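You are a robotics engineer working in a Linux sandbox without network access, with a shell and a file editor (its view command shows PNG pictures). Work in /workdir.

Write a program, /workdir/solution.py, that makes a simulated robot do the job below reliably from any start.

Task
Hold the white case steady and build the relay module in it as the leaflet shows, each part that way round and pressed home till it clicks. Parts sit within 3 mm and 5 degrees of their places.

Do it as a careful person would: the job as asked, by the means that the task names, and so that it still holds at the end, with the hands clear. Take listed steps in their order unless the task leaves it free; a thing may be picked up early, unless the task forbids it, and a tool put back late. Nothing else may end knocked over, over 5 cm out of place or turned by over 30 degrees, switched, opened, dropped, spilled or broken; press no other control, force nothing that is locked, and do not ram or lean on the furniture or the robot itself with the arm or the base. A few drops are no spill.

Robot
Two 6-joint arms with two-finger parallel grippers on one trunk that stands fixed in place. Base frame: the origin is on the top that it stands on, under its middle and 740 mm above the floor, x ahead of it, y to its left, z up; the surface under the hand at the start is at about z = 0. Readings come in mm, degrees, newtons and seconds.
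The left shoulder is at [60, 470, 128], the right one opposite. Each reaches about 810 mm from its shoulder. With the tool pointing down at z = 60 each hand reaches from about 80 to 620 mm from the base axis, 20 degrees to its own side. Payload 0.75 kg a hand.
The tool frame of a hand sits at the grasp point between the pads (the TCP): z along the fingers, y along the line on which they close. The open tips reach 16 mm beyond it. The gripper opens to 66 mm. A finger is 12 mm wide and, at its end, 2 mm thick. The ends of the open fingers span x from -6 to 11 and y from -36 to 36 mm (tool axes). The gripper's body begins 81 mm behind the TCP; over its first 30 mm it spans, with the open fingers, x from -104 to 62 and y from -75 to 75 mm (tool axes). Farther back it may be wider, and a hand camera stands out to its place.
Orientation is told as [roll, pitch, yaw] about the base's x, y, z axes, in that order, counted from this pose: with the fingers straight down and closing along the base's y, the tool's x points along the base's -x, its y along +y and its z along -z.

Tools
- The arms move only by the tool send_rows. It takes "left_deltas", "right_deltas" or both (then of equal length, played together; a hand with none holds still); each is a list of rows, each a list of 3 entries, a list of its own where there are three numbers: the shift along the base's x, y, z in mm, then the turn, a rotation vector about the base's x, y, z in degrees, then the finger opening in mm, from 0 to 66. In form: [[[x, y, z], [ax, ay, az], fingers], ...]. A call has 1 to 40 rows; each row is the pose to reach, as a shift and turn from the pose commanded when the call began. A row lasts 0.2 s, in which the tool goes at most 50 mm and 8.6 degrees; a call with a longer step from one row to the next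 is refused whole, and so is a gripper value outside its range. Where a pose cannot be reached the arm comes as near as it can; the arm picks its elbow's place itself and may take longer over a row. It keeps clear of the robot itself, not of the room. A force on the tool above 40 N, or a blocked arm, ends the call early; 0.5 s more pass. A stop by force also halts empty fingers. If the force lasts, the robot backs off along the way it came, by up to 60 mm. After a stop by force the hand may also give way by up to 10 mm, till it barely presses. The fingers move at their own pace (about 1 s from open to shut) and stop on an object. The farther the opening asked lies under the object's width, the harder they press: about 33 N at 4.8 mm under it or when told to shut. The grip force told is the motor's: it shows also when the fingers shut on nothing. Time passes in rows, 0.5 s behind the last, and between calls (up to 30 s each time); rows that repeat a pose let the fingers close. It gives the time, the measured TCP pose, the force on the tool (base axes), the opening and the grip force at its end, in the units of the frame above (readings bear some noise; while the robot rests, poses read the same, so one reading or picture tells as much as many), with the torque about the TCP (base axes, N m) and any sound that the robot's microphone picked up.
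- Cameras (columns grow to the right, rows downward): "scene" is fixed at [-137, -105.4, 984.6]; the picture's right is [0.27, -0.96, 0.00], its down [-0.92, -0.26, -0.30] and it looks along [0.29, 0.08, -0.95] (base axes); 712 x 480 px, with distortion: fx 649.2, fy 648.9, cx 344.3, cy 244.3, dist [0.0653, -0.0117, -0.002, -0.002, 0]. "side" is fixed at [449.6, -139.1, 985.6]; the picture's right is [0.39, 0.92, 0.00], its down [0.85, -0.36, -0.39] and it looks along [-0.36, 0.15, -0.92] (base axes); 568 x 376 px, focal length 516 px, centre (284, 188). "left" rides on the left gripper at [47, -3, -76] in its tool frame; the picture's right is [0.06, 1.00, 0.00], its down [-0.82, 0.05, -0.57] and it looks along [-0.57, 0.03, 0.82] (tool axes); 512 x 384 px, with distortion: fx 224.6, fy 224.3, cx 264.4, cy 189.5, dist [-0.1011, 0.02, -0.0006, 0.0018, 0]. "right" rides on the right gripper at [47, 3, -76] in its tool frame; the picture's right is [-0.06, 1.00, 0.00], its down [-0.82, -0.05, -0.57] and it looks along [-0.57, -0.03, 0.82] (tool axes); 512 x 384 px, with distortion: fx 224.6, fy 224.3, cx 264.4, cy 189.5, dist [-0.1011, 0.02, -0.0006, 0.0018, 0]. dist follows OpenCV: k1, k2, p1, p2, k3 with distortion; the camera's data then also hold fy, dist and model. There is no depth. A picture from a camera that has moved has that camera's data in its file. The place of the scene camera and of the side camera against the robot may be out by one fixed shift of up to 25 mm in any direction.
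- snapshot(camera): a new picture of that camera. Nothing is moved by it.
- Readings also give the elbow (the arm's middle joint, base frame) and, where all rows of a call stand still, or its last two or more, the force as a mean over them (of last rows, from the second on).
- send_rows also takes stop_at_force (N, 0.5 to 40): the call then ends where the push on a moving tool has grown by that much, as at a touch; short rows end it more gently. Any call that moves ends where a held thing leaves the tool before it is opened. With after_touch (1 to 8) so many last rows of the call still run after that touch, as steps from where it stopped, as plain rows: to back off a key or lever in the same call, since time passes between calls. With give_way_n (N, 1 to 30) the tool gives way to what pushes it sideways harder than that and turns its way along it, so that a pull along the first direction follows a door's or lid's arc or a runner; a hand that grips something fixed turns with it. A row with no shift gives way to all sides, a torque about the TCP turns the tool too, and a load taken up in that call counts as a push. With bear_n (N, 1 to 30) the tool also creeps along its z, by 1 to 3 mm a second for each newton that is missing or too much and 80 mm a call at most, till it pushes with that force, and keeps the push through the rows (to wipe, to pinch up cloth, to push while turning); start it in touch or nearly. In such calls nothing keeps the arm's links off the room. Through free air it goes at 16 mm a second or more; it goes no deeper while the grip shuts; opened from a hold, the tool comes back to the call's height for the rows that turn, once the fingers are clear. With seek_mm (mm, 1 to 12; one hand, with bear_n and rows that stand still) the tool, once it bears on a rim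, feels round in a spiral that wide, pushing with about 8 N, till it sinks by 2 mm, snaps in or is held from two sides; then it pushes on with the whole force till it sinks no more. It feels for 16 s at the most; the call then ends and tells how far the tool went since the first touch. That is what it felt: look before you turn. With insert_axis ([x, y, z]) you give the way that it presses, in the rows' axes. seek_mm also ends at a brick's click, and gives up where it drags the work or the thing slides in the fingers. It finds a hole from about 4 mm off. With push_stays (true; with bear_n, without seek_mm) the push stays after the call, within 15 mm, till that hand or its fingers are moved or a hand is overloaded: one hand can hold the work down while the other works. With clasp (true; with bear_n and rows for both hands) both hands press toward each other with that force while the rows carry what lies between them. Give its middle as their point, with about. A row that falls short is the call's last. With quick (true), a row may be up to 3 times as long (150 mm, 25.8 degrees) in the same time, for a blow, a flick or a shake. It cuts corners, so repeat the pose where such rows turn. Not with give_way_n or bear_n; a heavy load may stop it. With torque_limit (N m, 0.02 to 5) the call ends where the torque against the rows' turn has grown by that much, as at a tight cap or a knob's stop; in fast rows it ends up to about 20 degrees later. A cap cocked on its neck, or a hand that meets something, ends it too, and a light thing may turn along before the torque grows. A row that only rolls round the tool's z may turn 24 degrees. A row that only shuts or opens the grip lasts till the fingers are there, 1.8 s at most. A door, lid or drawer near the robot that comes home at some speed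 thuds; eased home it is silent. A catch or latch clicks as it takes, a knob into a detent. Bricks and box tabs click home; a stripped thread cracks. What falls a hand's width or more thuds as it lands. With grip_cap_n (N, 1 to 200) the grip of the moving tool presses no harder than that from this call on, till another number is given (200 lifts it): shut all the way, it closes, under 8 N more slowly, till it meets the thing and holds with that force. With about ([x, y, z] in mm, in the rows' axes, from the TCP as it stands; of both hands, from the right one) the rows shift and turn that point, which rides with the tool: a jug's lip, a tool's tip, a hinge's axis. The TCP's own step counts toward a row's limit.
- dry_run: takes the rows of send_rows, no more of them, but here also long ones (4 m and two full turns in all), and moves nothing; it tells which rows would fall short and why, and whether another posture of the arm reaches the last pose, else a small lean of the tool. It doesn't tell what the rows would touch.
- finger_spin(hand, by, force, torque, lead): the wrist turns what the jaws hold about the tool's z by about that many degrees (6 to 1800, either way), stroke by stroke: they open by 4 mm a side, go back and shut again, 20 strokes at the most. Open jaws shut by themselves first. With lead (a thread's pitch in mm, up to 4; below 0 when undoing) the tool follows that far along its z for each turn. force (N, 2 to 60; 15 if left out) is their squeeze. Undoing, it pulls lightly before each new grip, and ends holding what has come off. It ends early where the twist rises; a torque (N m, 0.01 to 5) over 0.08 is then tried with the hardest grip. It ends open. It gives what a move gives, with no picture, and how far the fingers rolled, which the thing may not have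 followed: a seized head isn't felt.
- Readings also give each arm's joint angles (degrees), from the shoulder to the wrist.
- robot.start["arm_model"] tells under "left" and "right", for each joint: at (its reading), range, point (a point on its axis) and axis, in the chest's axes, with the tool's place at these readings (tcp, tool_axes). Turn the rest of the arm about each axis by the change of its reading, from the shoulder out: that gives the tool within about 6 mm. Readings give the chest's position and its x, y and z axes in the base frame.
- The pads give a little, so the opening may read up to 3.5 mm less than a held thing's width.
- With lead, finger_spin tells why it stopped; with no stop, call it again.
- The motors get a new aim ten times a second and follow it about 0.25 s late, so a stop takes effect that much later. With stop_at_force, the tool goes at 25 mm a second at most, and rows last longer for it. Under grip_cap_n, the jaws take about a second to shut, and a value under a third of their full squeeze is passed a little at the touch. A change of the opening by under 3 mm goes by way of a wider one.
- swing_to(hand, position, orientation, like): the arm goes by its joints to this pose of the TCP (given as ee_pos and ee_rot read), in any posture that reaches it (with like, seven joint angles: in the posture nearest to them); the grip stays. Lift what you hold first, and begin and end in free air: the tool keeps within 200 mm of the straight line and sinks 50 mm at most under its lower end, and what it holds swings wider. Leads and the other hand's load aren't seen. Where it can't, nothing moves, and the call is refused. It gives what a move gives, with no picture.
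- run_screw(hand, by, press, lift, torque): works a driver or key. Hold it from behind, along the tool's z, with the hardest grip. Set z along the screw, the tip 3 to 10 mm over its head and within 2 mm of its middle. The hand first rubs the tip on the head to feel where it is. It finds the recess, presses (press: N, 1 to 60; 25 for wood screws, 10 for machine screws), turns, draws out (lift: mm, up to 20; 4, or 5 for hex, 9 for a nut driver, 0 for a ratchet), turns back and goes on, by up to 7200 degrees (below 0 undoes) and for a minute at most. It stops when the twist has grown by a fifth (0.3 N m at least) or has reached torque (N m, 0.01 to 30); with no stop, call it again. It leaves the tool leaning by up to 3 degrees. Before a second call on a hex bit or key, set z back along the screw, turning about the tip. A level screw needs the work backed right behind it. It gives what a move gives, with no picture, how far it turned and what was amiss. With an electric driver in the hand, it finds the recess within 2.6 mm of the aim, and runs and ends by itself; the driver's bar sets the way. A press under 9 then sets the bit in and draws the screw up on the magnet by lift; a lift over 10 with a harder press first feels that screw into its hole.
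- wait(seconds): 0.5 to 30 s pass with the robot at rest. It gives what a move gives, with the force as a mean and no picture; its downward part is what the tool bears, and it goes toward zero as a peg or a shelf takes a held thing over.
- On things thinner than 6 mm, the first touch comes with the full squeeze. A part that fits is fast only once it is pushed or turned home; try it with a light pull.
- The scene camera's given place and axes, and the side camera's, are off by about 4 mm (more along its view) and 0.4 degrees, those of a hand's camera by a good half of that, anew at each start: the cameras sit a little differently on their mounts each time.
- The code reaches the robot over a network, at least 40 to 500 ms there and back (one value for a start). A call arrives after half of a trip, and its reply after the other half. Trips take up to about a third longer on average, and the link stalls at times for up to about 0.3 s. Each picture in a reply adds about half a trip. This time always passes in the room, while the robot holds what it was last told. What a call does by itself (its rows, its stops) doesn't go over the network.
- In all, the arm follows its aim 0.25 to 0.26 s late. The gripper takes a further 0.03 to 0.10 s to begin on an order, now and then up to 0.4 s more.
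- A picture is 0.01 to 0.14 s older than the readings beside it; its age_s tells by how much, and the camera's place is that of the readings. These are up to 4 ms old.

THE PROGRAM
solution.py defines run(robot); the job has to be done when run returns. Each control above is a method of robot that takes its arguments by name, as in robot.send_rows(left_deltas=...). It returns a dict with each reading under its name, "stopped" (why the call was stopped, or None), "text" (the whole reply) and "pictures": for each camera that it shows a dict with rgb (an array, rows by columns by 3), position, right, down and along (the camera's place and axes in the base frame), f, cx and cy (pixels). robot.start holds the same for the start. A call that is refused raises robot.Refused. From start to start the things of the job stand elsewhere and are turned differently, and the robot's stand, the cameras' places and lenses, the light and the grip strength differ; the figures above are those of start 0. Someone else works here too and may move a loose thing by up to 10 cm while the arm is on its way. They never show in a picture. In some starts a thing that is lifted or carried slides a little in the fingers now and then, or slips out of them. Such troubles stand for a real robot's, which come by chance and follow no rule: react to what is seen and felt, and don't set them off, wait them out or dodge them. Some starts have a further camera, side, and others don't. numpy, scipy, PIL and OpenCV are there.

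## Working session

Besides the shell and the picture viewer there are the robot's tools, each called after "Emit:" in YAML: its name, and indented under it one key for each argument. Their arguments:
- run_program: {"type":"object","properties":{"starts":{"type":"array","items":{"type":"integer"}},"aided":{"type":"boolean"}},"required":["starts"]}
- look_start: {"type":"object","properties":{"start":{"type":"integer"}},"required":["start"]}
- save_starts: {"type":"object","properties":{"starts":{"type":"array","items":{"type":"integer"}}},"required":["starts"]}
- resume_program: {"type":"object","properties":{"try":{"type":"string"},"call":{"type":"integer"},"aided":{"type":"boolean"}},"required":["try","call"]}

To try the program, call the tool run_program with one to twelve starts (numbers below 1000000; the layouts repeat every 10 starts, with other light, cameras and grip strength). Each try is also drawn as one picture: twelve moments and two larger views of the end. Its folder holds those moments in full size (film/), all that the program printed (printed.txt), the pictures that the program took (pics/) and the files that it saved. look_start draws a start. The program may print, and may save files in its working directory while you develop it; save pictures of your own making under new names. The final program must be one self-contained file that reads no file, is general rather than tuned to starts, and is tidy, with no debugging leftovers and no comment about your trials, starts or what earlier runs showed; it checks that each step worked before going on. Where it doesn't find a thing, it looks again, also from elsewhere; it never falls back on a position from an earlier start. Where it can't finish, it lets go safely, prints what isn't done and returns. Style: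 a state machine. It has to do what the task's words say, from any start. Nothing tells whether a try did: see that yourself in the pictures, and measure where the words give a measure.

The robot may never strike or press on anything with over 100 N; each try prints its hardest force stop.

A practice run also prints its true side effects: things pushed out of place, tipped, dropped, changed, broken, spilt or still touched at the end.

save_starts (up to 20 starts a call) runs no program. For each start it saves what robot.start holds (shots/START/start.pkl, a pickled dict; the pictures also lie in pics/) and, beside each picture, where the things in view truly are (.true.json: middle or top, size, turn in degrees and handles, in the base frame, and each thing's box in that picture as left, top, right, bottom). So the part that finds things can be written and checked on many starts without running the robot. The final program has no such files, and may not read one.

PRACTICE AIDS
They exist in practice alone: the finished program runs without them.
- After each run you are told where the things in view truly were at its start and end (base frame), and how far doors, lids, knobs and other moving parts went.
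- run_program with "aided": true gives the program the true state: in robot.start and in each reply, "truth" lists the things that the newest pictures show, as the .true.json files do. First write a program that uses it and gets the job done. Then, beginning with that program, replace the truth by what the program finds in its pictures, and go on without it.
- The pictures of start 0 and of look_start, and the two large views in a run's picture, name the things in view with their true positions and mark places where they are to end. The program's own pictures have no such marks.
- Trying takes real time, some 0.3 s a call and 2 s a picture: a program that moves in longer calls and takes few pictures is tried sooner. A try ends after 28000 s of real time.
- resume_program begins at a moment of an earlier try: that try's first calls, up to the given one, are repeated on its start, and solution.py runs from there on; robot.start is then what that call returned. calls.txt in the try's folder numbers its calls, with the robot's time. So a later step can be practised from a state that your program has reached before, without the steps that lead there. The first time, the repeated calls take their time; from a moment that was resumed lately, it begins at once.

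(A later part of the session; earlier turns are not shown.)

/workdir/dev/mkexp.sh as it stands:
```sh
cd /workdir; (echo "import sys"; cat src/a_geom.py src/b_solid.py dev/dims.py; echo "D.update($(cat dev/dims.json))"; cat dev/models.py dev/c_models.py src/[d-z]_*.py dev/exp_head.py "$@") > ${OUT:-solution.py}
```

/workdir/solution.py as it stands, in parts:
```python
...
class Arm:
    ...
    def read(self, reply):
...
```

```bash
cd /workdir; cat src/i_plan.py src/e_kin.py
```

```text
# ----------------------------------------------------------------------------
# Planning: the grasps and holds that leave both arms most room.
# ----------------------------------------------------------------------------

STANDOFF = 50.0
ROOMY, ENOUGH = 16.0, 5.0
CASE_SHIFTS = [(0, 0)] + [(r * np.cos(a), r * np.sin(a)) for r in (22, 40) for a in np.radians([0, -30, 30, -60, 60, -90, 90, 180])]
CASE_TURNS = (0, -10, 10, -19, 19)
SPARE_SPOTS = [(x, y) for x in (90, 140, 40, 190, 290) for y in (-130, -180, -230, -280, 130, 180, 230)]


def viewpoint(grasp):
    """Where the hand first looks at what it is going to grasp."""
    return above(grasp @ shift(z=-45), 18)


def way_in(grasp):
    return [grasp, above(grasp, STANDOFF), viewpoint(grasp)]


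@dataclass
class Option:
    """One way for a hand to take a part or to hold the case."""
    score: float
    hand: str
    grip: Grip
    grasp: np.ndarray
    thing: Thing
    balls: np.ndarray    # the room that the arm takes meanwhile


@dataclass
class Plan:
    score: float = 0.0
    take: Option = None
    hold: Option = None


def best_first(options):
    return sorted(options, key=lambda option: -option.score)


def paired(takes, holds):
    """The take and the hold that leave most room, also between the two arms."""
    best, takes = Plan(), best_first(takes)
    for hold in best_first(holds):
        for take in itertools.takewhile(lambda take: take.score * hold.score / ROOMY > best.score, takes):
            gap = min(ball_gaps(take.balls, hold.balls).min(), ROOMY)
            best = best_first([best, Plan(take.score * hold.score * gap / ROOMY ** 2, take, hold)])[0]
    return best


@contextmanager
def supposing(thing, place):
    """Lets a thing lie elsewhere, in thought."""
    real = thing.host, thing.place
    thing.host, thing.place = None, place
    try:
        yield
    finally:
        thing.host, thing.place = real


class Planner(Bench):
    def weigh(self, hand, grip, thing, choices, shared=None):
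        """Scores choices of (grasp, cost, poses that it needs) by their least gap; fingers need less than the rest."""
        room = Room(hand, HAND_BALLS, self.boxes([thing]), np.zeros((0, 4)))
        finger = np.r_[TIP_BALLS, ROOT_BALLS]
        fingers = np.r_[both_fingers(finger, grip.width), both_fingers(finger, grip.opening)]
        weights = np.where(fingers[:, 2] > -20, 8, 3)
        options = []
        for grasp, cost, poses in choices:
            postures = list(itertools.takewhile(lambda joints: joints is not None, (reachable(hand, pose) for pose in poses)))
            if len(postures) < len(poses):
                continue
            postures, balls = np.array(postures), placed(np.array(poses), fingers)
            gaps = np.minimum(box_gaps(balls, room.boxes), ball_gaps(balls, room.balls) - 3) * weights
            slack = min(np.abs(postures[:, 4]).min() - 8, np.minimum(postures - JOINT_LOW, JOINT_HIGH - postures).min() - 3)
            ease = min(gaps.min(), 2.5 * slack, ROOMY)
            ease = ease > 0 and min(ease, room.clearance(postures).min())
            if ease > 0:
                taken = arm_balls(hand, postures[:shared], hand_balls(grip.opening)).reshape(-1, 4)
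                options.append(Option(ease * (1 - cost), hand, grip, grasp, thing, taken))
        return best_first(options)

    def takes(self, step, part=None):
        """Ways to bring a part home; a plug is fetched before the other hand comes in."""
        grip, case = GRIPS[step.kind], self.case.pose()
        before = case @ step.short_of_home(step.depth + 8)
        in_hand = part is not None and isinstance(part.host, Arm)
        choices = [(grasp, cost, [case @ step.home @ grasp, before @ grasp, above(before @ grasp, 35)]
                    + (way_in(part.pose() @ grasp) if part and not in_hand else []))
                   for grasp, cost in ([(inverse(part.place), 0)] if in_hand else grip.grasps())]
        return self.weigh(step.hand, grip, part, choices, 3 if step.is_sideways else None)

    def ear_holds(self, hand, *places):
        grip = GRIPS[hand + ' ear']
        choices = [(grasp, cost / 3, [pose for place in places for pose in way_in(place @ grasp)]) for grasp, cost in grip.grasps()]
        return self.weigh(hand, grip, self.case, choices, 1)

    def braces(self, step):
        """Ways to take a plug's push at the far wall: in line with it, or beside the plug that sits there."""
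        choices = []
        for aside in (0,) if step.axis is TO_BACK else (-18, 18, -25, 25):
            for yaw, (rank, pitch) in itertools.product(BRACE.yaws, enumerate(BRACE.pitches)):
                brace = brace_pose(step, aside, yaw, pitch)
                pose = self.case.pose() @ brace
                choices.append((brace, 0.02 * rank + 0.01 * abs(aside), [pose, pose @ shift(z=-20), viewpoint(pose)]))
        return self.weigh(OTHER[step.hand], BRACE, self.case, choices, 1)

    def holds(self, step):
        return self.braces(step) if step.is_sideways else self.ear_holds(OTHER[step.hand], self.case.pose())

    def best_plan(self, step, parts):
        """The best plan for a step; the present hold is kept where it will do."""
        takes = [take for part in parts for take in self.takes(step, part)]
        if self.hold and self.hold.hand != step.hand and not step.is_sideways:
            plan = paired(takes, [self.hold])
            if plan.score > 0.6 * self.hold.score:
                return plan
        return paired(takes, self.holds(step)) if takes else Plan()

    def is_clear(self, thing, margin):
        """Whether a thing, with what sits in it, keeps a margin from all else."""
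        own = [other for other in self.known() if other.root() is thing]
        balls = np.concatenate([placed(other.pose() @ inverse(other.place), other.balls()) for other in own])
        fixed = np.r_[POST_BALLS, BASE_BALLS]
        return min(box_gaps(balls, BASE_PLATES + self.boxes(own)).min(), ball_gaps(balls, fixed).min()) > margin

    def roomier_place(self, step, score):
        """A place for the case near its first one where a step has more room, and a hold to slide it there."""
        here, best = self.case.pose(), (1.5 * score, None, None)
        places = [stepped(self.berth, np.array([x, y, 0, 0, 0, yaw])) for x, y in CASE_SHIFTS for yaw in CASE_TURNS]
        for place in sorted(places, key=lambda place: norm(step_between(here, place) * [1, 1, 1, 1, 1, 1.8])):
            with supposing(self.case, place):
                takes = self.takes(step) if self.is_clear(self.case, 10) else []
                score = paired(takes, self.holds(step)).score if takes and takes[0].score > best[0] else 0
            holds = score > best[0] and best_first(self.ear_holds('left', here, place) + self.ear_holds('right', here, place))
            if holds:
                best = score, place, holds[0]
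            if best[0] > 2 * ENOUGH:
                break
        return best[1:]

    def handier_place(self, step, part, score):
        """A place on the table from which a part is easier to bring home, and a way to lay it there."""
        grip, holds, here, best = GRIPS[step.kind], self.holds(step), part.pose(), (1.5 * score, None, None)
        picks = best_first(option for hand in HANDS for option in self.weigh(
            hand, grip, part, [(grasp, cost, way_in(here @ grasp)) for grasp, cost in grip.grasps()]))
        for spot in sorted(SPARE_SPOTS, key=lambda spot: norm(here[:2, 3] - spot)):
            for yaw in range(0, 360, 45):
                place = upright(*spot, 0, yaw_of(here) + yaw)
                with supposing(part, place):
                    score = paired(self.takes(step, part), holds).score if self.is_clear(part, 25) else 0
                for pick in picks[:6] if score > best[0] else []:
                    if pick.score > best[0] and self.weigh(pick.hand, grip, part, [(pick.grasp, 0, way_in(place @ pick.grasp))]):
                        best = min(score, pick.score), place, pick
            if best[0] > 0.7 * min([pick.score for pick in picks[:1]], default=0):
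                break
        return best[1:]
# ----------------------------------------------------------------------------
# Arms: kinematics, the room they take, and ways round obstacles.
# ----------------------------------------------------------------------------

HANDS = ('left', 'right')
FINGERS_DOWN = np.diag([-1.0, 1.0, -1.0, 1.0])
UPPER_ARM, FOREARM, WRIST_TO_TCP = np.array([59.55, 0.0, 300.0]), 300.0, 199.7
JOINT_LOW = np.array([-170.0, -60.0, 12.0, -150.0, -100.0, -172.0])
JOINT_HIGH = np.array([170.0, 68.0, 172.0, 150.0, 123.0, 172.0])
OPEN = 66.0
PAD = shift(3, 0, 10)


def mirror(hand):
    return 1.0 if hand == 'right' else -1.0


def shoulder(hand):
    return np.array([60.0, -470.0 * mirror(hand), 128.0])


def hinge(axis, angles):
    """Turns about a coordinate axis, for any array of angles."""
    angles = np.radians(angles)
    poses = np.zeros(np.shape(angles) + (4, 4)) + np.eye(4)
    i, j = (axis + 1) % 3, (axis + 2) % 3
    poses[..., i, i] = poses[..., j, j] = np.cos(angles)
    poses[..., j, i], poses[..., i, j] = np.sin(angles), -np.sin(angles)
    return poses


def links(hand, joints):
    """Frames of the upper arm, the forearm, the wrist and the TCP, for one posture or many."""
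    sign, angle = mirror(hand), np.asarray(joints, float).T
    upper = shift(*shoulder(hand)) @ hinge(2, sign * angle[0]) @ hinge(1, angle[1])
    fore = upper @ shift(*UPPER_ARM) @ hinge(1, angle[2] - 90)
    wrist = fore @ shift(FOREARM) @ hinge(0, sign * angle[3]) @ hinge(1, angle[4])
    return upper, fore, wrist, wrist @ hinge(0, sign * angle[5]) @ shift(WRIST_TO_TCP) @ hinge(1, 90)


def tcp_at(hand, joints):
    return links(hand, joints)[3]


def joints_for(hand, pose, near=np.zeros(6)):
    """Joint angles for a TCP pose, elbow up, the forearm rolled as in near; None if too far."""
    sign = mirror(hand)
    wrist = pose[:3, 3] - WRIST_TO_TCP * pose[:3, 2] - shoulder(hand)
    upper, reach = norm(UPPER_ARM), norm(wrist)
    if not 20 < reach < upper + FOREARM - 0.1:
        return None
    offset = np.arctan2(UPPER_ARM[0], UPPER_ARM[2])
    at_shoulder = np.arccos((upper ** 2 + reach ** 2 - FOREARM ** 2) / (2 * upper * reach))
    at_elbow = np.arccos((upper ** 2 + FOREARM ** 2 - reach ** 2) / (2 * upper * FOREARM))
    pan, lean, bend = np.degrees([np.arctan2(wrist[1], wrist[0]),
                                  np.arctan2(norm(wrist[:2]), wrist[2]) - at_shoulder - offset,
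                                  np.pi - at_elbow + offset])
    rest = (inverse(turn(z=pan) @ turn(y=lean + bend - 90)) @ pose @ turn(y=-90))[:3, :3]
    roll, pitch, spin = np.degrees([np.arctan2(rest[1, 0], -rest[2, 0]),
                                    np.arccos(np.clip(rest[0, 0], -1, 1)),
                                    np.arctan2(rest[0, 1], rest[0, 2])])
    joints = np.array([sign * pan, lean, bend, sign * roll, pitch, sign * spin])
    if abs(wrapped(joints[3] - near[3])) > 90:
        joints[3:] = wrapped(joints[3] + 180), -pitch, wrapped(joints[5] + 180)
    return joints


def reachable(hand, pose, near=np.zeros(6)):
    """Joint angles for a pose, if they lie within the joints' working ranges."""
    joints = joints_for(hand, pose, near)
    return joints if joints is not None and ((joints > JOINT_LOW) & (joints < JOINT_HIGH)).all() else None


def jacobian(hand, joints):
    """TCP shift (mm) and turn (degrees) for a degree of each joint."""
    here = tcp_at(hand, joints)
    return np.stack([step_between(here, there) / 0.01 for there in tcp_at(hand, joints + 0.01 * np.eye(6))], axis=1)


def pointing(position, yaw=0.0, pitch=0.0, roll=0.0):
    """A TCP pose with the fingers down, then leant in its own axes."""
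    return shift(*position) @ turn(z=yaw) @ FINGERS_DOWN @ turn(y=pitch) @ turn(x=roll)


def beads(first, last, count):
    """Balls (x, y, z, radius) in a row."""
    return np.linspace(first, last, count)


UPPER_BALLS = np.r_[beads([0, 0, 100, 28], [0, 0, 260, 28], 5), beads([0, 0, 300, 36], [60, 0, 300, 36], 3)]
FORE_BALLS = np.r_[beads([45, 0, 0, 28], [150, 0, 0, 24], 4), beads([185, 0, 0, 32], [300, 0, 0, 32], 4)]
HAND_BALLS = np.r_[beads([0, 0, -190, 30], [0, 0, -125, 32], 3),
                   beads([12, -62, -96, 16], [12, 62, -96, 16], 7), beads([-12, -62, -96, 16], [-12, 62, -96, 16], 7),
                   [[-42, 0, -122, 20], [50, 0, -80, 15], [32, 0, -98, 12]],
                   [[x, y, z, 15] for y in (-9, 9) for x, z in ((-78, -120), (-96, -111))]]
TIP_BALLS = np.array([[x, y, z, r] for z, y, r, xs in ((14.5, 1.5, 1.5, (-0.3, 6.9)), (10.5, 1.5, 1.5, (-1.5, 7.6)),
                                                       (6, 2, 2, (-2.3, 7.8)), (1, 3, 3, (-2.8, 7.7)),
                                                       (-6, 4.5, 4.5, (-3.5, 7.5)), (-16, 8, 7.5, (-4, 7)))
                      for x in xs])
ROOT_BALLS = np.array([[-6, 14, -33, 12], [9, 14, -33, 12], [-8, 22, -55, 17], [10, 22, -55, 18]], float)


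def both_fingers(balls, opening):
    finger = balls + [0, opening / 2, 0, 0]
    return np.r_[finger, finger * [1, -1, 1, 1]]


def hand_balls(opening):
    return np.r_[HAND_BALLS, both_fingers(np.r_[TIP_BALLS, ROOT_BALLS], opening)]


def placed(frames, balls):
    """Balls carried into the base frame by one frame or many."""
    centres = balls[:, :3] @ np.swapaxes(frames[..., :3, :3], -1, -2) + frames[..., None, :3, 3]
    return np.concatenate([centres, np.broadcast_to(balls[:, 3:], centres.shape[:-1] + (1,))], axis=-1)


def arm_balls(hand, joints, tool_balls):
    upper, fore, _, tool = links(hand, joints)
    return np.concatenate([placed(upper, UPPER_BALLS), placed(fore, FORE_BALLS), placed(tool, tool_balls)], axis=-2)


POST_BALLS = np.r_[[[0, 0, 14, 50], [0, 0, 36, 49], [0, 0, 74, 40]], beads([-10, 0, 115, 23], [-198, 0, 640, 23], 24)]
BASE_BALLS = np.array([[60 + x, y, z, r] for y in (-470, 470)
                       for x, z, r in ((0, 15, 66), (0, 60, 66), (0, 130, 52), (-140, 30, 70))])
BASE_PLATES = [(shift(60, y) @ turn(z=yaw), np.array([-98.0, -41, 0]), np.array([98.0, 41, 12]))
               for y in (-470, 470) for yaw in (0, 45, 90, 135)]
WALL_Y = 605.0


def ball_gaps(balls, others):
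    return (np.linalg.norm(balls[..., None, :3] - others[:, :3], axis=-1) - others[:, 3]).min(axis=-1) - balls[..., 3]


def box_gaps(balls, boxes):
    gaps = np.full(balls.shape[:-1], np.inf)
    for pose, low, high in boxes:
        local = (balls[..., :3] - pose[:3, 3]) @ pose[:3, :3]
        beyond = np.maximum(low - local, local - high)
        gaps = np.minimum(gaps, np.linalg.norm(np.maximum(beyond, 0), axis=-1) + np.minimum(beyond.max(axis=-1), 0))
    return gaps - balls[..., 3]


class Room:
    """What one arm, with what it holds, has to keep clear of."""

    def __init__(self, hand, tool_balls, boxes, balls):
        self.hand, self.tool_balls = hand, tool_balls
        self.boxes, self.balls = BASE_PLATES + boxes, np.r_[POST_BALLS, BASE_BALLS, balls]

    def clearance(self, postures):
        """The least gap in mm for each posture."""
        upper, fore, _, tool = links(self.hand, np.atleast_2d(postures))
        upper_arm, gripper = placed(upper, UPPER_BALLS), placed(tool, self.tool_balls)
        balls = np.concatenate([placed(fore, FORE_BALLS), gripper], axis=1)
        gaps = np.minimum(np.minimum(ball_gaps(balls, self.balls), box_gaps(balls, self.boxes)),
                          balls[..., 2] - balls[..., 3])
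        whole = np.concatenate([upper_arm, balls], axis=1)
        own = np.linalg.norm(gripper[:, :, None, :3] - upper_arm[:, None, :, :3], axis=-1)
        own = own - gripper[:, :, None, 3] - upper_arm[:, None, :, 3]
        return np.min([gaps.min(axis=1), (WALL_Y - whole[..., 1] - whole[..., 3]).min(axis=1), own.min(axis=(1, 2))],
                      axis=0)

    def route(self, start, goal, margin=25.0):
        """Postures from start to goal that keep the margin, or as much of it as the two ends allow."""
        ends = np.minimum(self.clearance([start, goal]) - 2, margin)
        random = np.random.default_rng(1)

        def raised(joints, height):
            pose = shift(*random.normal(size=2) * height / 4, height) @ tcp_at(self.hand, joints)
            found = reachable(self.hand, pose, joints)
            return joints if found is None or abs(found[5] - joints[5]) > 90 else found

        def is_free(path):
            spots = tcp_at(self.hand, path)[:, :3, 3]
            away = np.linalg.norm(spots[:, None] - spots[[0, -1]], axis=2)
            needed = np.minimum((ends + 0.15 * away).min(axis=1), margin)
            return all((self.clearance(path[k::5]) >= needed[k::5]).all() for k in range(min(5, len(path))))

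        for attempt in range(160):
            heights = random.uniform(0.3, 1, size=2) * min(40 + 15 * attempt, 260)
            corners = [raised(start, heights[0]), raised(goal, heights[1])] if attempt else []
            if attempt > 12 and attempt % 2:
                middle = np.mean(corners, axis=0) + random.normal(size=6) * [15, 10, 10, 8, 15, 50]
                corners.insert(1, np.clip(middle, JOINT_LOW, JOINT_HIGH))
            path = spaced([start, *corners, goal])
            if is_free(path):
                return path
        return None


def spaced(corners):
    """Postures at most 1.5 degrees apart along straight lines between the corners."""
    rates = np.array([1, 1, 1, 0.6, 0.6, 0.4]) / 1.5
    return np.concatenate([corners[:1]] + [np.linspace(a, b, int(np.abs((b - a) * rates).max()) + 2)[1:]
                                           for a, b in zip(corners, corners[1:])])
```

```bash
cd /workdir; sh dev/mkexp.sh; python -c "import ast;ast.parse(open('solution.py').read())"; cat src/d_view.py src/d_wsearch.py | head -400
```

```text
# ----------------------------------------------------------------------------
# Seeing: fitting a model's edges to a picture gives its pose in the camera.
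# ----------------------------------------------------------------------------


class View:
    """One picture with its lens. All model poses in it are in the camera's frame."""

    def __init__(self, picture):
        self.rgb = np.asarray(picture['rgb'], np.float32)
        self.smooth = cv2.GaussianBlur(self.rgb, (0, 0), 0.7)
        self.size = np.array(self.rgb.shape[1::-1])
        self.focal = np.array([picture['f'], picture.get('fy', picture['f'])])
        self.centre = np.array([picture['cx'], picture['cy']]) - PIXEL_ORIGIN
        self.dist = np.array(picture.get('dist', np.zeros(5)), float)
        axes = np.array([picture['right'], picture['down'], picture['along']], float).T
        self.given = shift(*picture['position'])
        self.given[:3, :3] = Rotation.from_matrix(axes).as_matrix()
        self.eye, self.fingers, self.colours = None, [], None

    @property
    def pose(self):
        return self.eye.pose() if self.eye else self.given

    def project(self, points):
        depth = np.maximum(points[..., 2], 1.0)
        x, y = points[..., 0] / depth, points[..., 1] / depth
        k1, k2, p1, p2, k3 = self.dist[:5]
        r2 = np.minimum(x * x + y * y, 4.0)
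        gain = 1 + r2 * (k1 + r2 * (k2 + r2 * k3))
        u = x * gain + 2 * p1 * x * y + p2 * (r2 + 2 * x * x)
        v = y * gain + 2 * p2 * x * y + p1 * (r2 + 2 * y * y)
        return np.stack([u, v], axis=-1) * self.focal + self.centre

    def inside(self, pixels, margin=2):
        return ((pixels > margin) & (pixels < self.size - 1 - margin)).all(axis=-1)

    def sample(self, pixels):
        flat = pixels.reshape(len(pixels), -1, 2).astype(np.float32)
        found = cv2.remap(self.smooth, flat[..., 0], flat[..., 1], cv2.INTER_LINEAR,
                          borderMode=cv2.BORDER_REPLICATE)
        return found.reshape(*pixels.shape[:-1], 3)


def unit(vectors):
    return vectors / np.maximum(np.linalg.norm(vectors, axis=-1, keepdims=True), 1e-9)


class Edges:
    """The lengths of edge that a group of bodies should show, and the contrast across each."""

    def __init__(self, view, group, pose, others, up):
        bodies = [(shape, pose @ place) for shape, place in group] + list(others)
        points = np.concatenate([apply(place, shape.points) for shape, place in group])
        halves = np.concatenate([shape.halves @ place[:3, :3].T for shape, place in group])
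        seen, half = apply(pose, points), halves @ pose[:3, :3].T
        span = view.project(seen + half) - view.project(seen - half)
        keep = np.flatnonzero(view.inside(view.project(seen), 4) & (seen[:, 2] > 20)
                              & (np.linalg.norm(span, axis=1) > 1.5))
        distance = np.linalg.norm(seen[keep], axis=1)
        keep = keep[cast(bodies + view.fingers, np.zeros(3), unit(seen[keep]))[0] > distance - 0.6]
        rays, across = unit(seen[keep]), unit(np.cross(seen[keep], half[keep]))
        rays = np.r_[rays + across * 1.3 / view.focal[0], rays - across * 1.3 / view.focal[0]]
        depth, colour, normal = cast(bodies + view.fingers, np.zeros(3), rays)
        level = np.where(normal.any(axis=1), np.abs(normal @ up), 1.0)
        shade = np.log(PALETTE[colour] * (SIDE_SHADE + (1 - SIDE_SHADE) * level)[:, None] + 15)
        n = len(keep)
        contrast = shade[:n] - shade[n:]
        same = colour[:n] == colour[n:]
        height = (rays * normal).sum(axis=1) * np.minimum(depth, 1e4)
        flat = same & ((normal[:n] * normal[n:]).sum(axis=1) > 0.9) & (np.abs(height[:n] - height[n:]) < 2)
        own = NAMES.index('finger') in group[0][0].colours
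        at_finger = (colour[:n] == NAMES.index('finger')) | (colour[n:] == NAMES.index('finger'))
        good = ~flat & (~same if own else ~at_finger)
        self.index = keep[good]
        self.points, self.halves = points[self.index], halves[self.index]
        self.across = across[good] @ pose[:3, :3]
        shiny = colour == NAMES.index('silver')
        self.contrast, self.same = contrast[good], (same | shiny[:n] | shiny[n:])[good]
        self.length = np.linalg.norm(span[self.index], axis=1)

    def measure(self, view, pose, reach):
        """Samples the picture across each length: how much each offset looks like that edge."""
        seen, half = apply(pose, self.points), self.halves @ pose[:3, :3].T
        self.pixels = view.project(seen)
        span = (view.project(seen + half) - view.project(seen - half)) / 2
        self.normals = unit(span)[:, ::-1] * [1, -1]
        towards = view.project(seen + 0.1 * self.across @ pose[:3, :3].T) - self.pixels
        self.normals *= np.sign((towards * self.normals).sum(axis=1))[:, None]
        offsets, taps = np.arange(-reach - 2, reach + 3), np.linspace(-0.75, 0.75, 5)
        grid = (self.pixels[:, None, None] + self.normals[:, None, None] * offsets[:, None, None]
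                + span[:, None, None] * taps[:, None])
        profile = view.sample(grid).mean(axis=2)
        rise = profile[:, 2:] - profile[:, :-2]
        relative = rise / ((profile[:, 2:] + profile[:, :-2]) / 2 + 25)
        brightness = self.contrast.mean(axis=1)
        hue = self.contrast - brightness[:, None]
        sure = np.where(self.same, 0.0, np.clip(np.abs(brightness) / 0.5, 0, 1))
        light = relative.mean(axis=2) * np.where(brightness < 0, -1, 1)[:, None]
        wrong_way = np.where(self.same, 0.7, 0.6 - 1.1 * sure)[:, None]
        tint = (relative * unit(hue)[:, None]).sum(axis=2)
        tinted = np.clip(np.linalg.norm(hue, axis=1) / 0.3, 0, 1)[:, None]
        response = (np.where(light > 0, light, -light * wrong_way) * (1 - 0.6 * tinted * (1 - sure[:, None]))
                    + 1.5 * tinted * tint)
        peak = (response[:, 1:-1] > response[:, :-2]) & (response[:, 1:-1] >= response[:, 2:])
        self.strength = np.clip((response[:, 1:-1] - 0.02) / 0.12, 0, 1)
        self.strength *= view.inside(grid[:, 2:-2, 2], 1)
        rival = cv2.dilate(response.astype(np.float32), np.ones((1, 9), np.uint8))[:, 1:-1]
        self.peaks = self.strength * peak * np.clip(response[:, 1:-1] / np.maximum(rival, 1e-6), 0, 1)
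        steep = np.linalg.norm(rise, axis=2)
        self.spots = offsets[2:-2] + summit(response)
        near = np.abs(summit(steep, 1.5))
        self.spots = np.where(near < 1.3, offsets[2:-2] + summit(steep, 1.5), self.spots)
        self.reach = reach

    def offsets(self, view, pose):
        return ((view.project(apply(pose, self.points)) - self.pixels) * self.normals).sum(axis=1)

    def slopes(self, view, pose, pivot):
        """Change of each offset with a twist of the group about a frame of its own."""
        base = self.offsets(view, pose)
        nudged = [pose @ pivot @ from_twist(0.01 * axis) @ inverse(pivot) for axis in np.eye(6)]
        return base, np.stack([self.offsets(view, p) - base for p in nudged], axis=1) / 0.01

    def match(self, offsets, blur):
        """For each length, the residual to the edges found near it, and a weight."""
        gaps = self.spots - offsets[:, None]
        odds = self.peaks * np.exp(-0.5 * (gaps / blur) ** 2)
        total = odds.sum(axis=1)
        return (odds * gaps).sum(axis=1) / (total + 1e-9), total / (total + 0.25)


def summit(values, limit=0.5):
    """Sub-sample place of the top of a parabola through each three neighbours."""
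    bend = 2 * values[:, 1:-1] - values[:, :-2] - values[:, 2:]
    place = 0.5 * (values[:, 2:] - values[:, :-2]) / np.maximum(bend, 1e-6)
    return np.where(bend > 0, np.clip(place, -limit, limit), limit)


class Fit:
    def __init__(self, pose, support=0.0, count=0, spread=None, edges=None):
        self.pose, self.support, self.count, self.edges = pose, support, count, edges
        self.spread = np.full(6, np.inf) if spread is None else spread


def fit(view, group, guess, doubt, others=(), pivot=None, up=None, reach=10):
    """Refines the pose of a rigid group of bodies in the camera's frame.

    doubt: how far off the guess may be (mm and degrees, in the pivot's axes).
    """
    pivot = shift(*group[0][0].middle) if pivot is None else pivot
    up = guess[:3, 2] if up is None else up
    doubt, twist = np.array(doubt, float), np.zeros(6)

    def posed(values):
        return guess @ pivot @ from_twist(values) @ inverse(pivot)

    rounds = ((reach, (2.5, 1.8, 1.4)), (5, (1.4, 1.1, 0.9)), (3, (0.9, 0.8, 0.8)))
    for number, (span, blurs) in enumerate(rounds):
        if number < 2:
            edges = Edges(view, group, posed(twist), others, up)
            if len(edges.points) < 8:
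                return Fit(guess)
            worth = np.clip(edges.length / 8, 0.3, 1) * np.where(edges.same, 0.5, 1)
        edges.measure(view, posed(twist), span)
        if number == 0 and reach > 4:
            twist = best_start(edges, edges.slopes(view, guess, pivot)[1], doubt, worth)
        for blur in blurs:
            offsets, slopes = edges.slopes(view, posed(twist), pivot)
            residual, weight = edges.match(offsets, blur)
            weighted = slopes.T * (weight * worth / EDGE_NOISE ** 2)
            information = weighted @ slopes + np.diag(doubt ** -2.0)
            twist = twist + np.linalg.solve(information, weighted @ residual - twist / doubt ** 2)
    edges.residual, edges.weight = edges.match(edges.offsets(view, posed(twist)), 0.8)
    support = float((edges.weight * worth).sum() / worth.sum() / 0.8)
    spread = np.sqrt(np.diag(np.linalg.inv(information)))
    return Fit(posed(twist), support, len(worth), spread, edges)


def best_start(edges, slopes, doubt, worth):
    """The twist that lays most edges on the picture's, by sampling ever nearer the best ones."""
    random = np.random.default_rng(0)
    rows = np.arange(len(worth))[:, None]
    field = np.pad(edges.peaks, ((0, 0), (1, 1))).astype(np.float32)
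    best, scale = np.zeros((1, 6)), 1.0
    for count, width in ((2500, 1.6), (900, 1.3), (500, 1.0)):
        trials = np.r_[best, best[random.integers(len(best), size=count)]
                       + random.normal(size=(count, 6)) * doubt * scale]
        soft = np.minimum(cv2.GaussianBlur(field, (9, 1), width) * 2.5 * width, 1) * worth[:, None]
        soft[:, [0, -1]] = 0
        columns = np.clip(np.rint(slopes @ trials.T).astype(int) + edges.reach + 1, 0, field.shape[1] - 1)
        score = soft[rows, columns].sum(axis=0) / worth.sum() - 0.004 * ((trials / doubt) ** 2).sum(axis=1)
        best, scale = trials[np.argsort(-score)[:12]], scale * 0.35
    return best[0]


PIXEL_ORIGIN = 0.0
EDGE_NOISE = 1.0
# ----------------------------------------------------------------------------
# Searching: a model's colours are tried all over the table.
# ----------------------------------------------------------------------------

FAMILIES = (('table',), ('white', 'fins', 'hood', 'silver', 'label', 'screen'), ('socket', 'tray', 'black'),
            ('pcb', 'header', 'plug'), ('band', 'blue'), ('key', 'red'), ('orange',), ('yellow',))
FAMILY = np.array([next((k for k, names in enumerate(FAMILIES) if name in names), -1) for name in NAMES])


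def soft(value, limit, width):
    return 0.5 + 0.5 * np.tanh((value - limit) / width)


class Colours:
    """How much each pixel of a view looks like each family of colours."""

    def __init__(self, view, covers, balls):
        self.view = view
        logs = np.log(cv2.GaussianBlur(view.rgb, (0, 0), 0.8) + 8)
        red, green = logs[..., 0] - logs[..., 2], logs[..., 1] - logs[..., 2]
        table = (red > -0.7) & (red < -0.14) & (green > -0.33) & (green < -0.02) & (logs[..., 2] > 4.4)
        if table.mean() > 0.02:
            logs += np.log(PALETTE[0] + 8) - np.median(logs[table], axis=0)
        light = logs.mean(axis=2) - np.log(PALETTE[0] + 8).mean()
        warmth, verdure = logs[..., 0] - logs[..., 2], logs[..., 1] - logs[..., ::2].mean(axis=2)
        warm, blue = soft(warmth, 0.3, 0.15), soft(-warmth, 0.68, 0.14)
        green = soft(verdure, 0.2, 0.07) * (1 - warm)
        plain = (1 - warm) * (1 - blue) * (1 - green)
        dark, lit, cool = soft(-light, 0.45, 0.15), soft(light, -0.9, 0.15), soft(-warmth, 0.235, 0.05)
        yellow, red = soft(verdure / np.maximum(warmth, 0.3), 0.26, 0.08), soft(-verdure, 0.09, 0.06)
        self.maps = np.stack([plain * lit * cool, plain * lit * (1 - cool), plain * dark, green, blue,
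                              warm * red, warm * (1 - red) * (1 - yellow), warm * yellow], axis=2)
        self.maps[..., 5] = cv2.dilate(self.maps[..., 5], np.ones((5, 5), np.uint8))
        self.maps[self.covered(view.fingers + covers, balls)] = -1

    def covered(self, bodies, balls):
        view = self.view
        columns, rows = np.meshgrid(*[np.arange(2, side, 4.0) for side in view.size])
        pixels = (np.c_[columns.ravel(), rows.ravel()] - view.centre) / view.focal
        flat = cv2.undistortPoints(pixels[:, None], np.eye(3), view.dist)[:, 0]
        hit = np.isfinite(cast(bodies, np.zeros(3), unit(np.c_[flat, np.ones(len(flat))]))[0])
        hit = cv2.dilate(hit.reshape(rows.shape).astype(np.uint8), np.ones((3, 3), np.uint8))
        hidden = cv2.resize(hit, tuple(view.size), interpolation=cv2.INTER_NEAREST)
        for centre, ball in zip(apply(inverse(view.pose), balls[:, :3]), balls):
            if centre[2] > max(60, 0.6 * norm(centre[:2])):
                radius = int((ball[3] + 8) * view.focal[0] / centre[2])
                cv2.circle(hidden, tuple(int(value) for value in view.project(centre)), radius, 1, -1)
        hidden = hidden > 0
        hidden[[0, -1]] = hidden[:, [0, -1]] = True
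        return hidden

    def scores(self, pattern, pose, shifts=np.zeros((1, 3))):
        """How well a pattern matches where it is in sight, for each shift of a pose in the camera's frame."""
        points, family, parts, shares = pattern
        spots = self.view.project(apply(pose, points) + shifts[:, None])
        spots = np.clip(spots + 0.5, 0, self.view.size - 1).astype(np.int32)
        values = self.maps[spots[..., 1], spots[..., 0], family]
        in_sight = (values >= 0).astype(np.float32) @ parts
        matches, weights = np.maximum(values, 0) @ parts / (in_sight + 1e-6), in_sight * shares
        return np.exp(((np.log(matches + 0.04) * weights).sum(axis=1) - 0.07) / (weights.sum(axis=1) + 0.06))


def pattern_of(group, eye, floor, count):
    """Points of a group, and of the table round its foot, as seen from eye.

    They fall into parts by colour and by side, and every part has to match.
    """
    outline = np.concatenate([apply(place, shape.points) for shape, place in group])
    feet = eye[:2] + (outline[:, :2] - eye[:2]) * (eye[2] - floor) / np.maximum(eye[2] - outline[:, 2:], 60)
    low, high = np.maximum(feet.min(axis=0), -240), np.minimum(feet.max(axis=0), 240)
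    spacing = np.sqrt(np.prod(np.maximum(high - low, 10)) / (8 * count))
    rim = int(np.clip(9 / spacing, 2, 9))
    xs, ys = np.meshgrid(*[np.arange(a - rim * spacing, b + rim * spacing, spacing) for a, b in zip(low, high)])
    ground = np.c_[xs.ravel(), ys.ravel(), np.full(xs.size, floor)]
    rays = unit(ground - eye)
    depth, colour, _ = cast(group, eye, rays)
    hit = np.isfinite(depth)
    points = np.where(hit[:, None], eye + rays * np.minimum(depth, 1e5)[:, None], ground)
    near = cv2.dilate(hit.reshape(xs.shape).astype(np.uint8), np.ones((2 * rim + 1,) * 2, np.uint8)).ravel() > 0
    near &= cKDTree(outline[outline[:, 2] < floor + 16]).query(points)[0] < np.where(hit, 80, 45)
    family, part = FAMILY[colour], 4 * FAMILY[colour]
    near &= family >= 0
    for large in np.flatnonzero(np.bincount(family[near], minlength=1) > 0.15 * near.sum()):
        own = points[near & (family == large), :2]
        x, y = ((points[:, :2] - own.mean(axis=0)) / (own.std(axis=0) + 1)).T
        part += (family == large) * (2 * (x > y) + (x > -y))
    kinds = np.unique(part[near])
    members = [np.flatnonzero(near & (part == kind)) for kind in kinds]
    roots = np.sqrt(np.bincount(family[near]))
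    shares = np.maximum(roots / roots.sum(), np.minimum(0.05 * roots, 0.13))[kinds // 4] / np.bincount(kinds // 4)[kinds // 4]
    shares /= shares.sum()
    random = np.random.default_rng(2)
    picks = [random.permutation(chosen)[:int(np.ceil(count * share))] for chosen, share in zip(members, shares)]
    parts = np.repeat(np.eye(len(picks), dtype=np.float32), [len(chosen) for chosen in picks], axis=0)
    picks = np.concatenate(picks)
    return points[picks], family[picks], parts / parts.sum(axis=0), shares


def grid_of(middle, reach, spacing):
    ticks = [np.arange(-(side // spacing), side // spacing + 1) * spacing for side in np.broadcast_to(reach, 2)]
    return np.array([[middle[0] + x, middle[1] + y, 0] for x in ticks[0] for y in ticks[1]])


def candidates(colours, group, base, middle, reach, yaws, count):
    """Likely poses of a group that lies like base, anywhere within reach of the middle."""
    view, camera, eye = colours.view, inverse(colours.view.pose), colours.view.pose[:3, 3]
    size = norm(group[0][0].high[:2] - group[0][0].low[:2])
    spacing = np.clip(size / 14, 4, 12)
    group = [(shape, base @ place) for shape, place in group]

    def seen_at(spot, yaw, points):
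        return pattern_of(group, apply(inverse(upright(*spot, yaw)), eye), 0, points)

    def swept(pattern, spots, yaw):
        return colours.scores(pattern, camera @ turn(z=yaw), spots @ camera[:3, :3].T)

    spots = grid_of(middle, reach, spacing)
    spots = spots[view.inside(view.project(apply(camera, spots)), -60)]
    if not len(spots):
        return []
    scores = np.array([swept(seen_at(spots.mean(axis=0), yaw, 80), spots, yaw) for yaw in yaws])
    found = []
    for _ in range(count):
        row, column = np.unravel_index(scores.argmax(), scores.shape)
        spot, yaw = spots[column], yaws[row]
        scores[np.ix_(np.abs(wrapped(yaws - yaw)) < 50, np.linalg.norm(spots - spot, axis=1) < size / 3)] = 0
        for fineness in (2, 5):
            pattern, near = seen_at(spot, yaw, 240), grid_of(spot, 4.1 * spacing / fineness, spacing / fineness)
            turns = yaw + np.arange(-3, 4) * 8 / fineness
            local = np.array([swept(pattern, near, turned) for turned in turns])
            row, column = np.unravel_index(local.argmax(), local.shape)
            spot, yaw = near[column], turns[row]
        found.append((float(local.max()), upright(*spot, yaw) @ base))
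    return sorted(found, key=lambda pair: -pair[0])
```

Emit:
run_program:
  starts: [26,28,22]

```text
start 26: the program ran to its end; ended at 724 s after 378 calls; force stops 0; side effects: rm converter4 is still touched; picture: runs/027_start26/film.png
truly, at the start (base frame, mm): white module case middle [187.0, 30.0, 7.0], turned -67.0 degrees; green relay board middle [-15.0, 231.0, 28.0], turned -110.0 degrees; orange relay middle [266.0, -163.0, 21.0], turned -88.0 degrees; blue relay middle [269.0, -259.0, 21.0], turned -88.0 degrees; blue relay middle [267.0, -211.0, 21.0], turned -88.0 degrees; orange relay middle [270.0, -307.0, 21.0], turned -88.0 degrees; silver converter module middle [207.0, -205.0, 20.0], turned -88.0 degrees; red radio module middle [206.0, -161.0, 22.0], turned -88.0 degrees; yellow fuse middle [208.0, -243.0, 19.0], turned -88.0 degrees; grey module hood middle [196.0, 259.0, 24.0], turned -121.0 degrees; black display middle [210.0, -303.0, 15.0], turned -88.0 degrees; green terminal plug middle [89.0, -126.0, 7.0], turned -95.0 degrees; green terminal plug middle [42.0, -226.0, 7.0], turned -57.0 degrees; green terminal plug middle [7.0, -300.0, 7.0], turned 81.0 degrees; green terminal plug middle [-43.0, -245.0, 7.0], turned 82.0 degrees; leaflet middle [445.0, -12.0, 133.0], turned -97.0 degrees
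truly, at the end (base frame, mm): white module case middle [184.0, 28.0, 7.0], turned -65.0 degrees; green relay board middle [184.0, 28.0, 24.0], turned -65.0 degrees; orange relay middle [157.0, 85.0, 29.0], turned -64.0 degrees; blue relay middle [171.0, 54.0, 28.0], turned -65.0 degrees; blue relay middle [164.0, 69.0, 28.0], turned -64.0 degrees; orange relay middle [179.0, 38.0, 28.0], turned -64.0 degrees; silver converter module middle [228.0, -295.0, 217.0], turned 44.0 degrees; red radio module middle [204.0, -163.0, 22.0], turned -89.0 degrees; yellow fuse middle [205.0, -245.0, 19.0], turned -89.0 degrees; grey module hood middle [196.0, 259.0, 24.0], turned -121.0 degrees; black display middle [206.0, -305.0, 15.0], turned -89.0 degrees; green terminal plug middle [89.0, -126.0, 7.0], turned -95.0 degrees; green terminal plug middle [42.0, -226.0, 7.0], turned -57.0 degrees; green terminal plug middle [7.0, -300.0, 7.0], turned 81.0 degrees; green terminal plug middle [-43.0, -245.0, 7.0], turned 82.0 degrees; parts holder middle [237.0, -239.0, 6.0], turned -89.0 degrees
ALIGN: the case is not where it was
ALIGN: the case is not where it was
ALIGN: the case is not where it was
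ALIGN: the case is not where it was
ALIGN: the case is not where it was
ALIGN: the case is not where it was
ALIGN: the case is not where it was
ALIGN: the case is not where it was
Not done: converter, fuse, radio, hood, display, front plug 1, front plug 2, back plug 1, back plug 2
real 737s cpu 88s

start 28: the program ran to its end; ended at 737 s after 439 calls; force stops 0; side effects: rm plug0 is still touched; picture: runs/027_start28/film.png
truly, at the start (base frame, mm): white module case middle [174.0, -5.0, 7.0], turned -90.0 degrees; green relay board middle [61.0, 297.0, 28.0], turned -71.0 degrees; orange relay middle [262.0, -177.0, 21.0], turned -87.0 degrees; blue relay middle [268.0, -272.0, 21.0], turned -87.0 degrees; blue relay middle [265.0, -224.0, 21.0], turned -87.0 degrees; orange relay middle [271.0, -320.0, 21.0], turned -87.0 degrees; silver converter module middle [204.0, -220.0, 20.0], turned -87.0 degrees; red radio module middle [202.0, -176.0, 22.0], turned -87.0 degrees; yellow fuse middle [207.0, -258.0, 19.0], turned -87.0 degrees; grey module hood middle [193.0, 270.0, 24.0], turned -103.0 degrees; black display middle [210.0, -318.0, 15.0], turned -87.0 degrees; green terminal plug middle [-9.0, -127.0, 7.0], turned -65.0 degrees; green terminal plug middle [79.0, -178.0, 7.0], turned -126.0 degrees; green terminal plug middle [18.0, -224.0, 7.0], turned 79.0 degrees; green terminal plug middle [4.0, -292.0, 7.0], turned 78.0 degrees; leaflet middle [486.0, 7.0, 133.0], turned -79.0 degrees
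truly, at the end (base frame, mm): white module case middle [172.0, -3.0, 7.0], turned -89.0 degrees; green relay board middle [172.0, -3.0, 24.0], turned -89.0 degrees; orange relay middle [171.0, 60.0, 28.0], turned -89.0 degrees; blue relay middle [171.0, 26.0, 28.0], turned -89.0 degrees; blue relay middle [171.0, 43.0, 28.0], turned -89.0 degrees; orange relay middle [172.0, 9.0, 29.0], turned -89.0 degrees; silver converter module middle [172.0, -30.0, 27.0], turned -89.0 degrees; red radio module middle [172.0, -49.0, 30.0], turned -89.0 degrees; yellow fuse middle [173.0, -66.0, 26.0], turned -89.0 degrees; grey module hood middle [172.0, -3.0, 34.0], turned -89.0 degrees; black display middle [172.0, -39.0, 61.0], turned -89.0 degrees; green terminal plug middle [240.0, -288.0, 216.0], turned -45.0 degrees; green terminal plug middle [79.0, -178.0, 7.0], turned -126.0 degrees; green terminal plug middle [18.0, -224.0, 7.0], turned 79.0 degrees; green terminal plug middle [4.0, -292.0, 7.0], turned 78.0 degrees; parts holder middle [239.0, -250.0, 6.0], turned -87.0 degrees
ALIGN: no free way for the left arm
  ! 134 ['the right tool went since the first touch: [-0.4, 0.2, -5.2]', 'heard: snap', 'stopped in row 3 (right hand): it sank and bears again, or is held from two sides; the commanded pose is now the measured one']
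  ! 165 ['the right tool went since the first touch: [0.1, 0.5, -5.5]', 'heard: snap', 'stopped in row 3 (right hand): it sank and bears again, or is held from two sides; the commanded pose is now the measured one']
  ! 246 ['the right tool went since the first touch: [-0.3, 0.3, -5.5]', 'heard: snap', 'stopped in row 3 (right hand): it sank and bears again, or is held from two sides; the commanded pose is now the measured one']
ALIGN: the right arm was held up: out of reach
HOLD: the left arm was held up: out of reach
RECOVER: the left arm was held up: out of reach
RECOVER: the left arm was held up: out of reach
RECOVER: the left arm was held up: out of reach
RECOVER: the left arm was held up: out of reach
RECOVER: the left arm was held up: out of reach
RECOVER: the left arm was held up: out of reach
Not done: front plug 1, front plug 2, back plug 1, back plug 2
real 838s cpu 64s

start 22: the program ran to its end; ended at 828 s after 532 calls; force stops 0; side effects: rm plug3 is still touched; picture: runs/027_start22/film.png
truly, at the start (base frame, mm): white module case middle [181.0, 22.0, 7.0], turned -56.0 degrees; green relay board middle [48.0, 278.0, 28.0], turned -118.0 degrees; orange relay middle [315.0, -244.0, 21.0], turned -125.0 degrees; blue relay middle [261.0, -323.0, 21.0], turned -125.0 degrees; blue relay middle [288.0, -283.0, 21.0], turned -125.0 degrees; orange relay middle [233.0, -362.0, 21.0], turned -125.0 degrees; silver converter module middle [243.0, -243.0, 20.0], turned -125.0 degrees; red radio module middle [268.0, -206.0, 22.0], turned -125.0 degrees; yellow fuse middle [222.0, -274.0, 19.0], turned -125.0 degrees; grey module hood middle [224.0, 274.0, 24.0], turned -69.0 degrees; black display middle [187.0, -323.0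, 15.0], turned -125.0 degrees; green terminal plug middle [102.0, -156.0, 7.0], turned -121.0 degrees; green terminal plug middle [33.0, -155.0, 7.0], turned -121.0 degrees; green terminal plug middle [66.0, -216.0, 7.0], turned 101.0 degrees; green terminal plug middle [56.0, -278.0, 7.0], turned 55.0 degrees; leaflet middle [465.0, 107.0, 133.0], turned -106.0 degrees
truly, at the end (base frame, mm): white module case middle [196.0, 18.0, 7.0], turned -51.0 degrees; green relay board middle [196.0, 18.0, 24.0], turned -51.0 degrees; grey module hood middle [196.0, 18.0, 34.0], turned -51.0 degrees; black display middle [219.0, -10.0, 61.0], turned -51.0 degrees; green terminal plug middle [182.0, -40.0, 22.0], turned -51.0 degrees; green terminal plug middle [79.0, -90.0, 7.0], turned -123.0 degrees; green terminal plug middle [137.0, 16.0, 22.0], turned -51.0 degrees; green terminal plug middle [230.0, 90.0, 73.0], turned 125.0 degrees; leaflet middle [465.0, 107.0, 133.0], turned -106.0 degrees; plate rest middle [48.0, 278.0, 6.0], turned -118.0 degrees; parts holder middle [250.0, -288.0, 6.0], turned -125.0 degrees
  ! 71 ['the left tool went since the first touch: [1.7, 5.2, -5.8]', 'heard: snap', 'stopped in row 3 (left hand): it sank and bears again, or is held from two sides; the commanded pose is now the measured one']
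  ! 160 ['the right tool went since the first touch: [-0.3, 0.1, -3.5]', 'heard: snap', 'stopped in row 3 (right hand): it sank and bears again, or is held from two sides; the commanded pose is now the measured one']
HOLD: no free way for the left arm
PICK: the plug 3 is not where it was
  ! 515 ['stopped in row 4 (left hand): the arm was blocked (hand on something outside); the commanded pose is now the measured one']
PRESS: the plug 4 did not click home
HOLD: the left arm was held up: out of reach
RECOVER: the left arm was held up: out of reach
RECOVER: the left arm was held up: out of reach
RECOVER: the left arm was held up: out of reach
RECOVER: the left arm was held up: out of reach
RECOVER: the left arm was held up: out of reach
FINISH: no free way for the left arm
FINISH: no free way for the left arm
FINISH: no free way for the left arm
Not done: back plug 1, back plug 2
real 1046s cpu 87s
```

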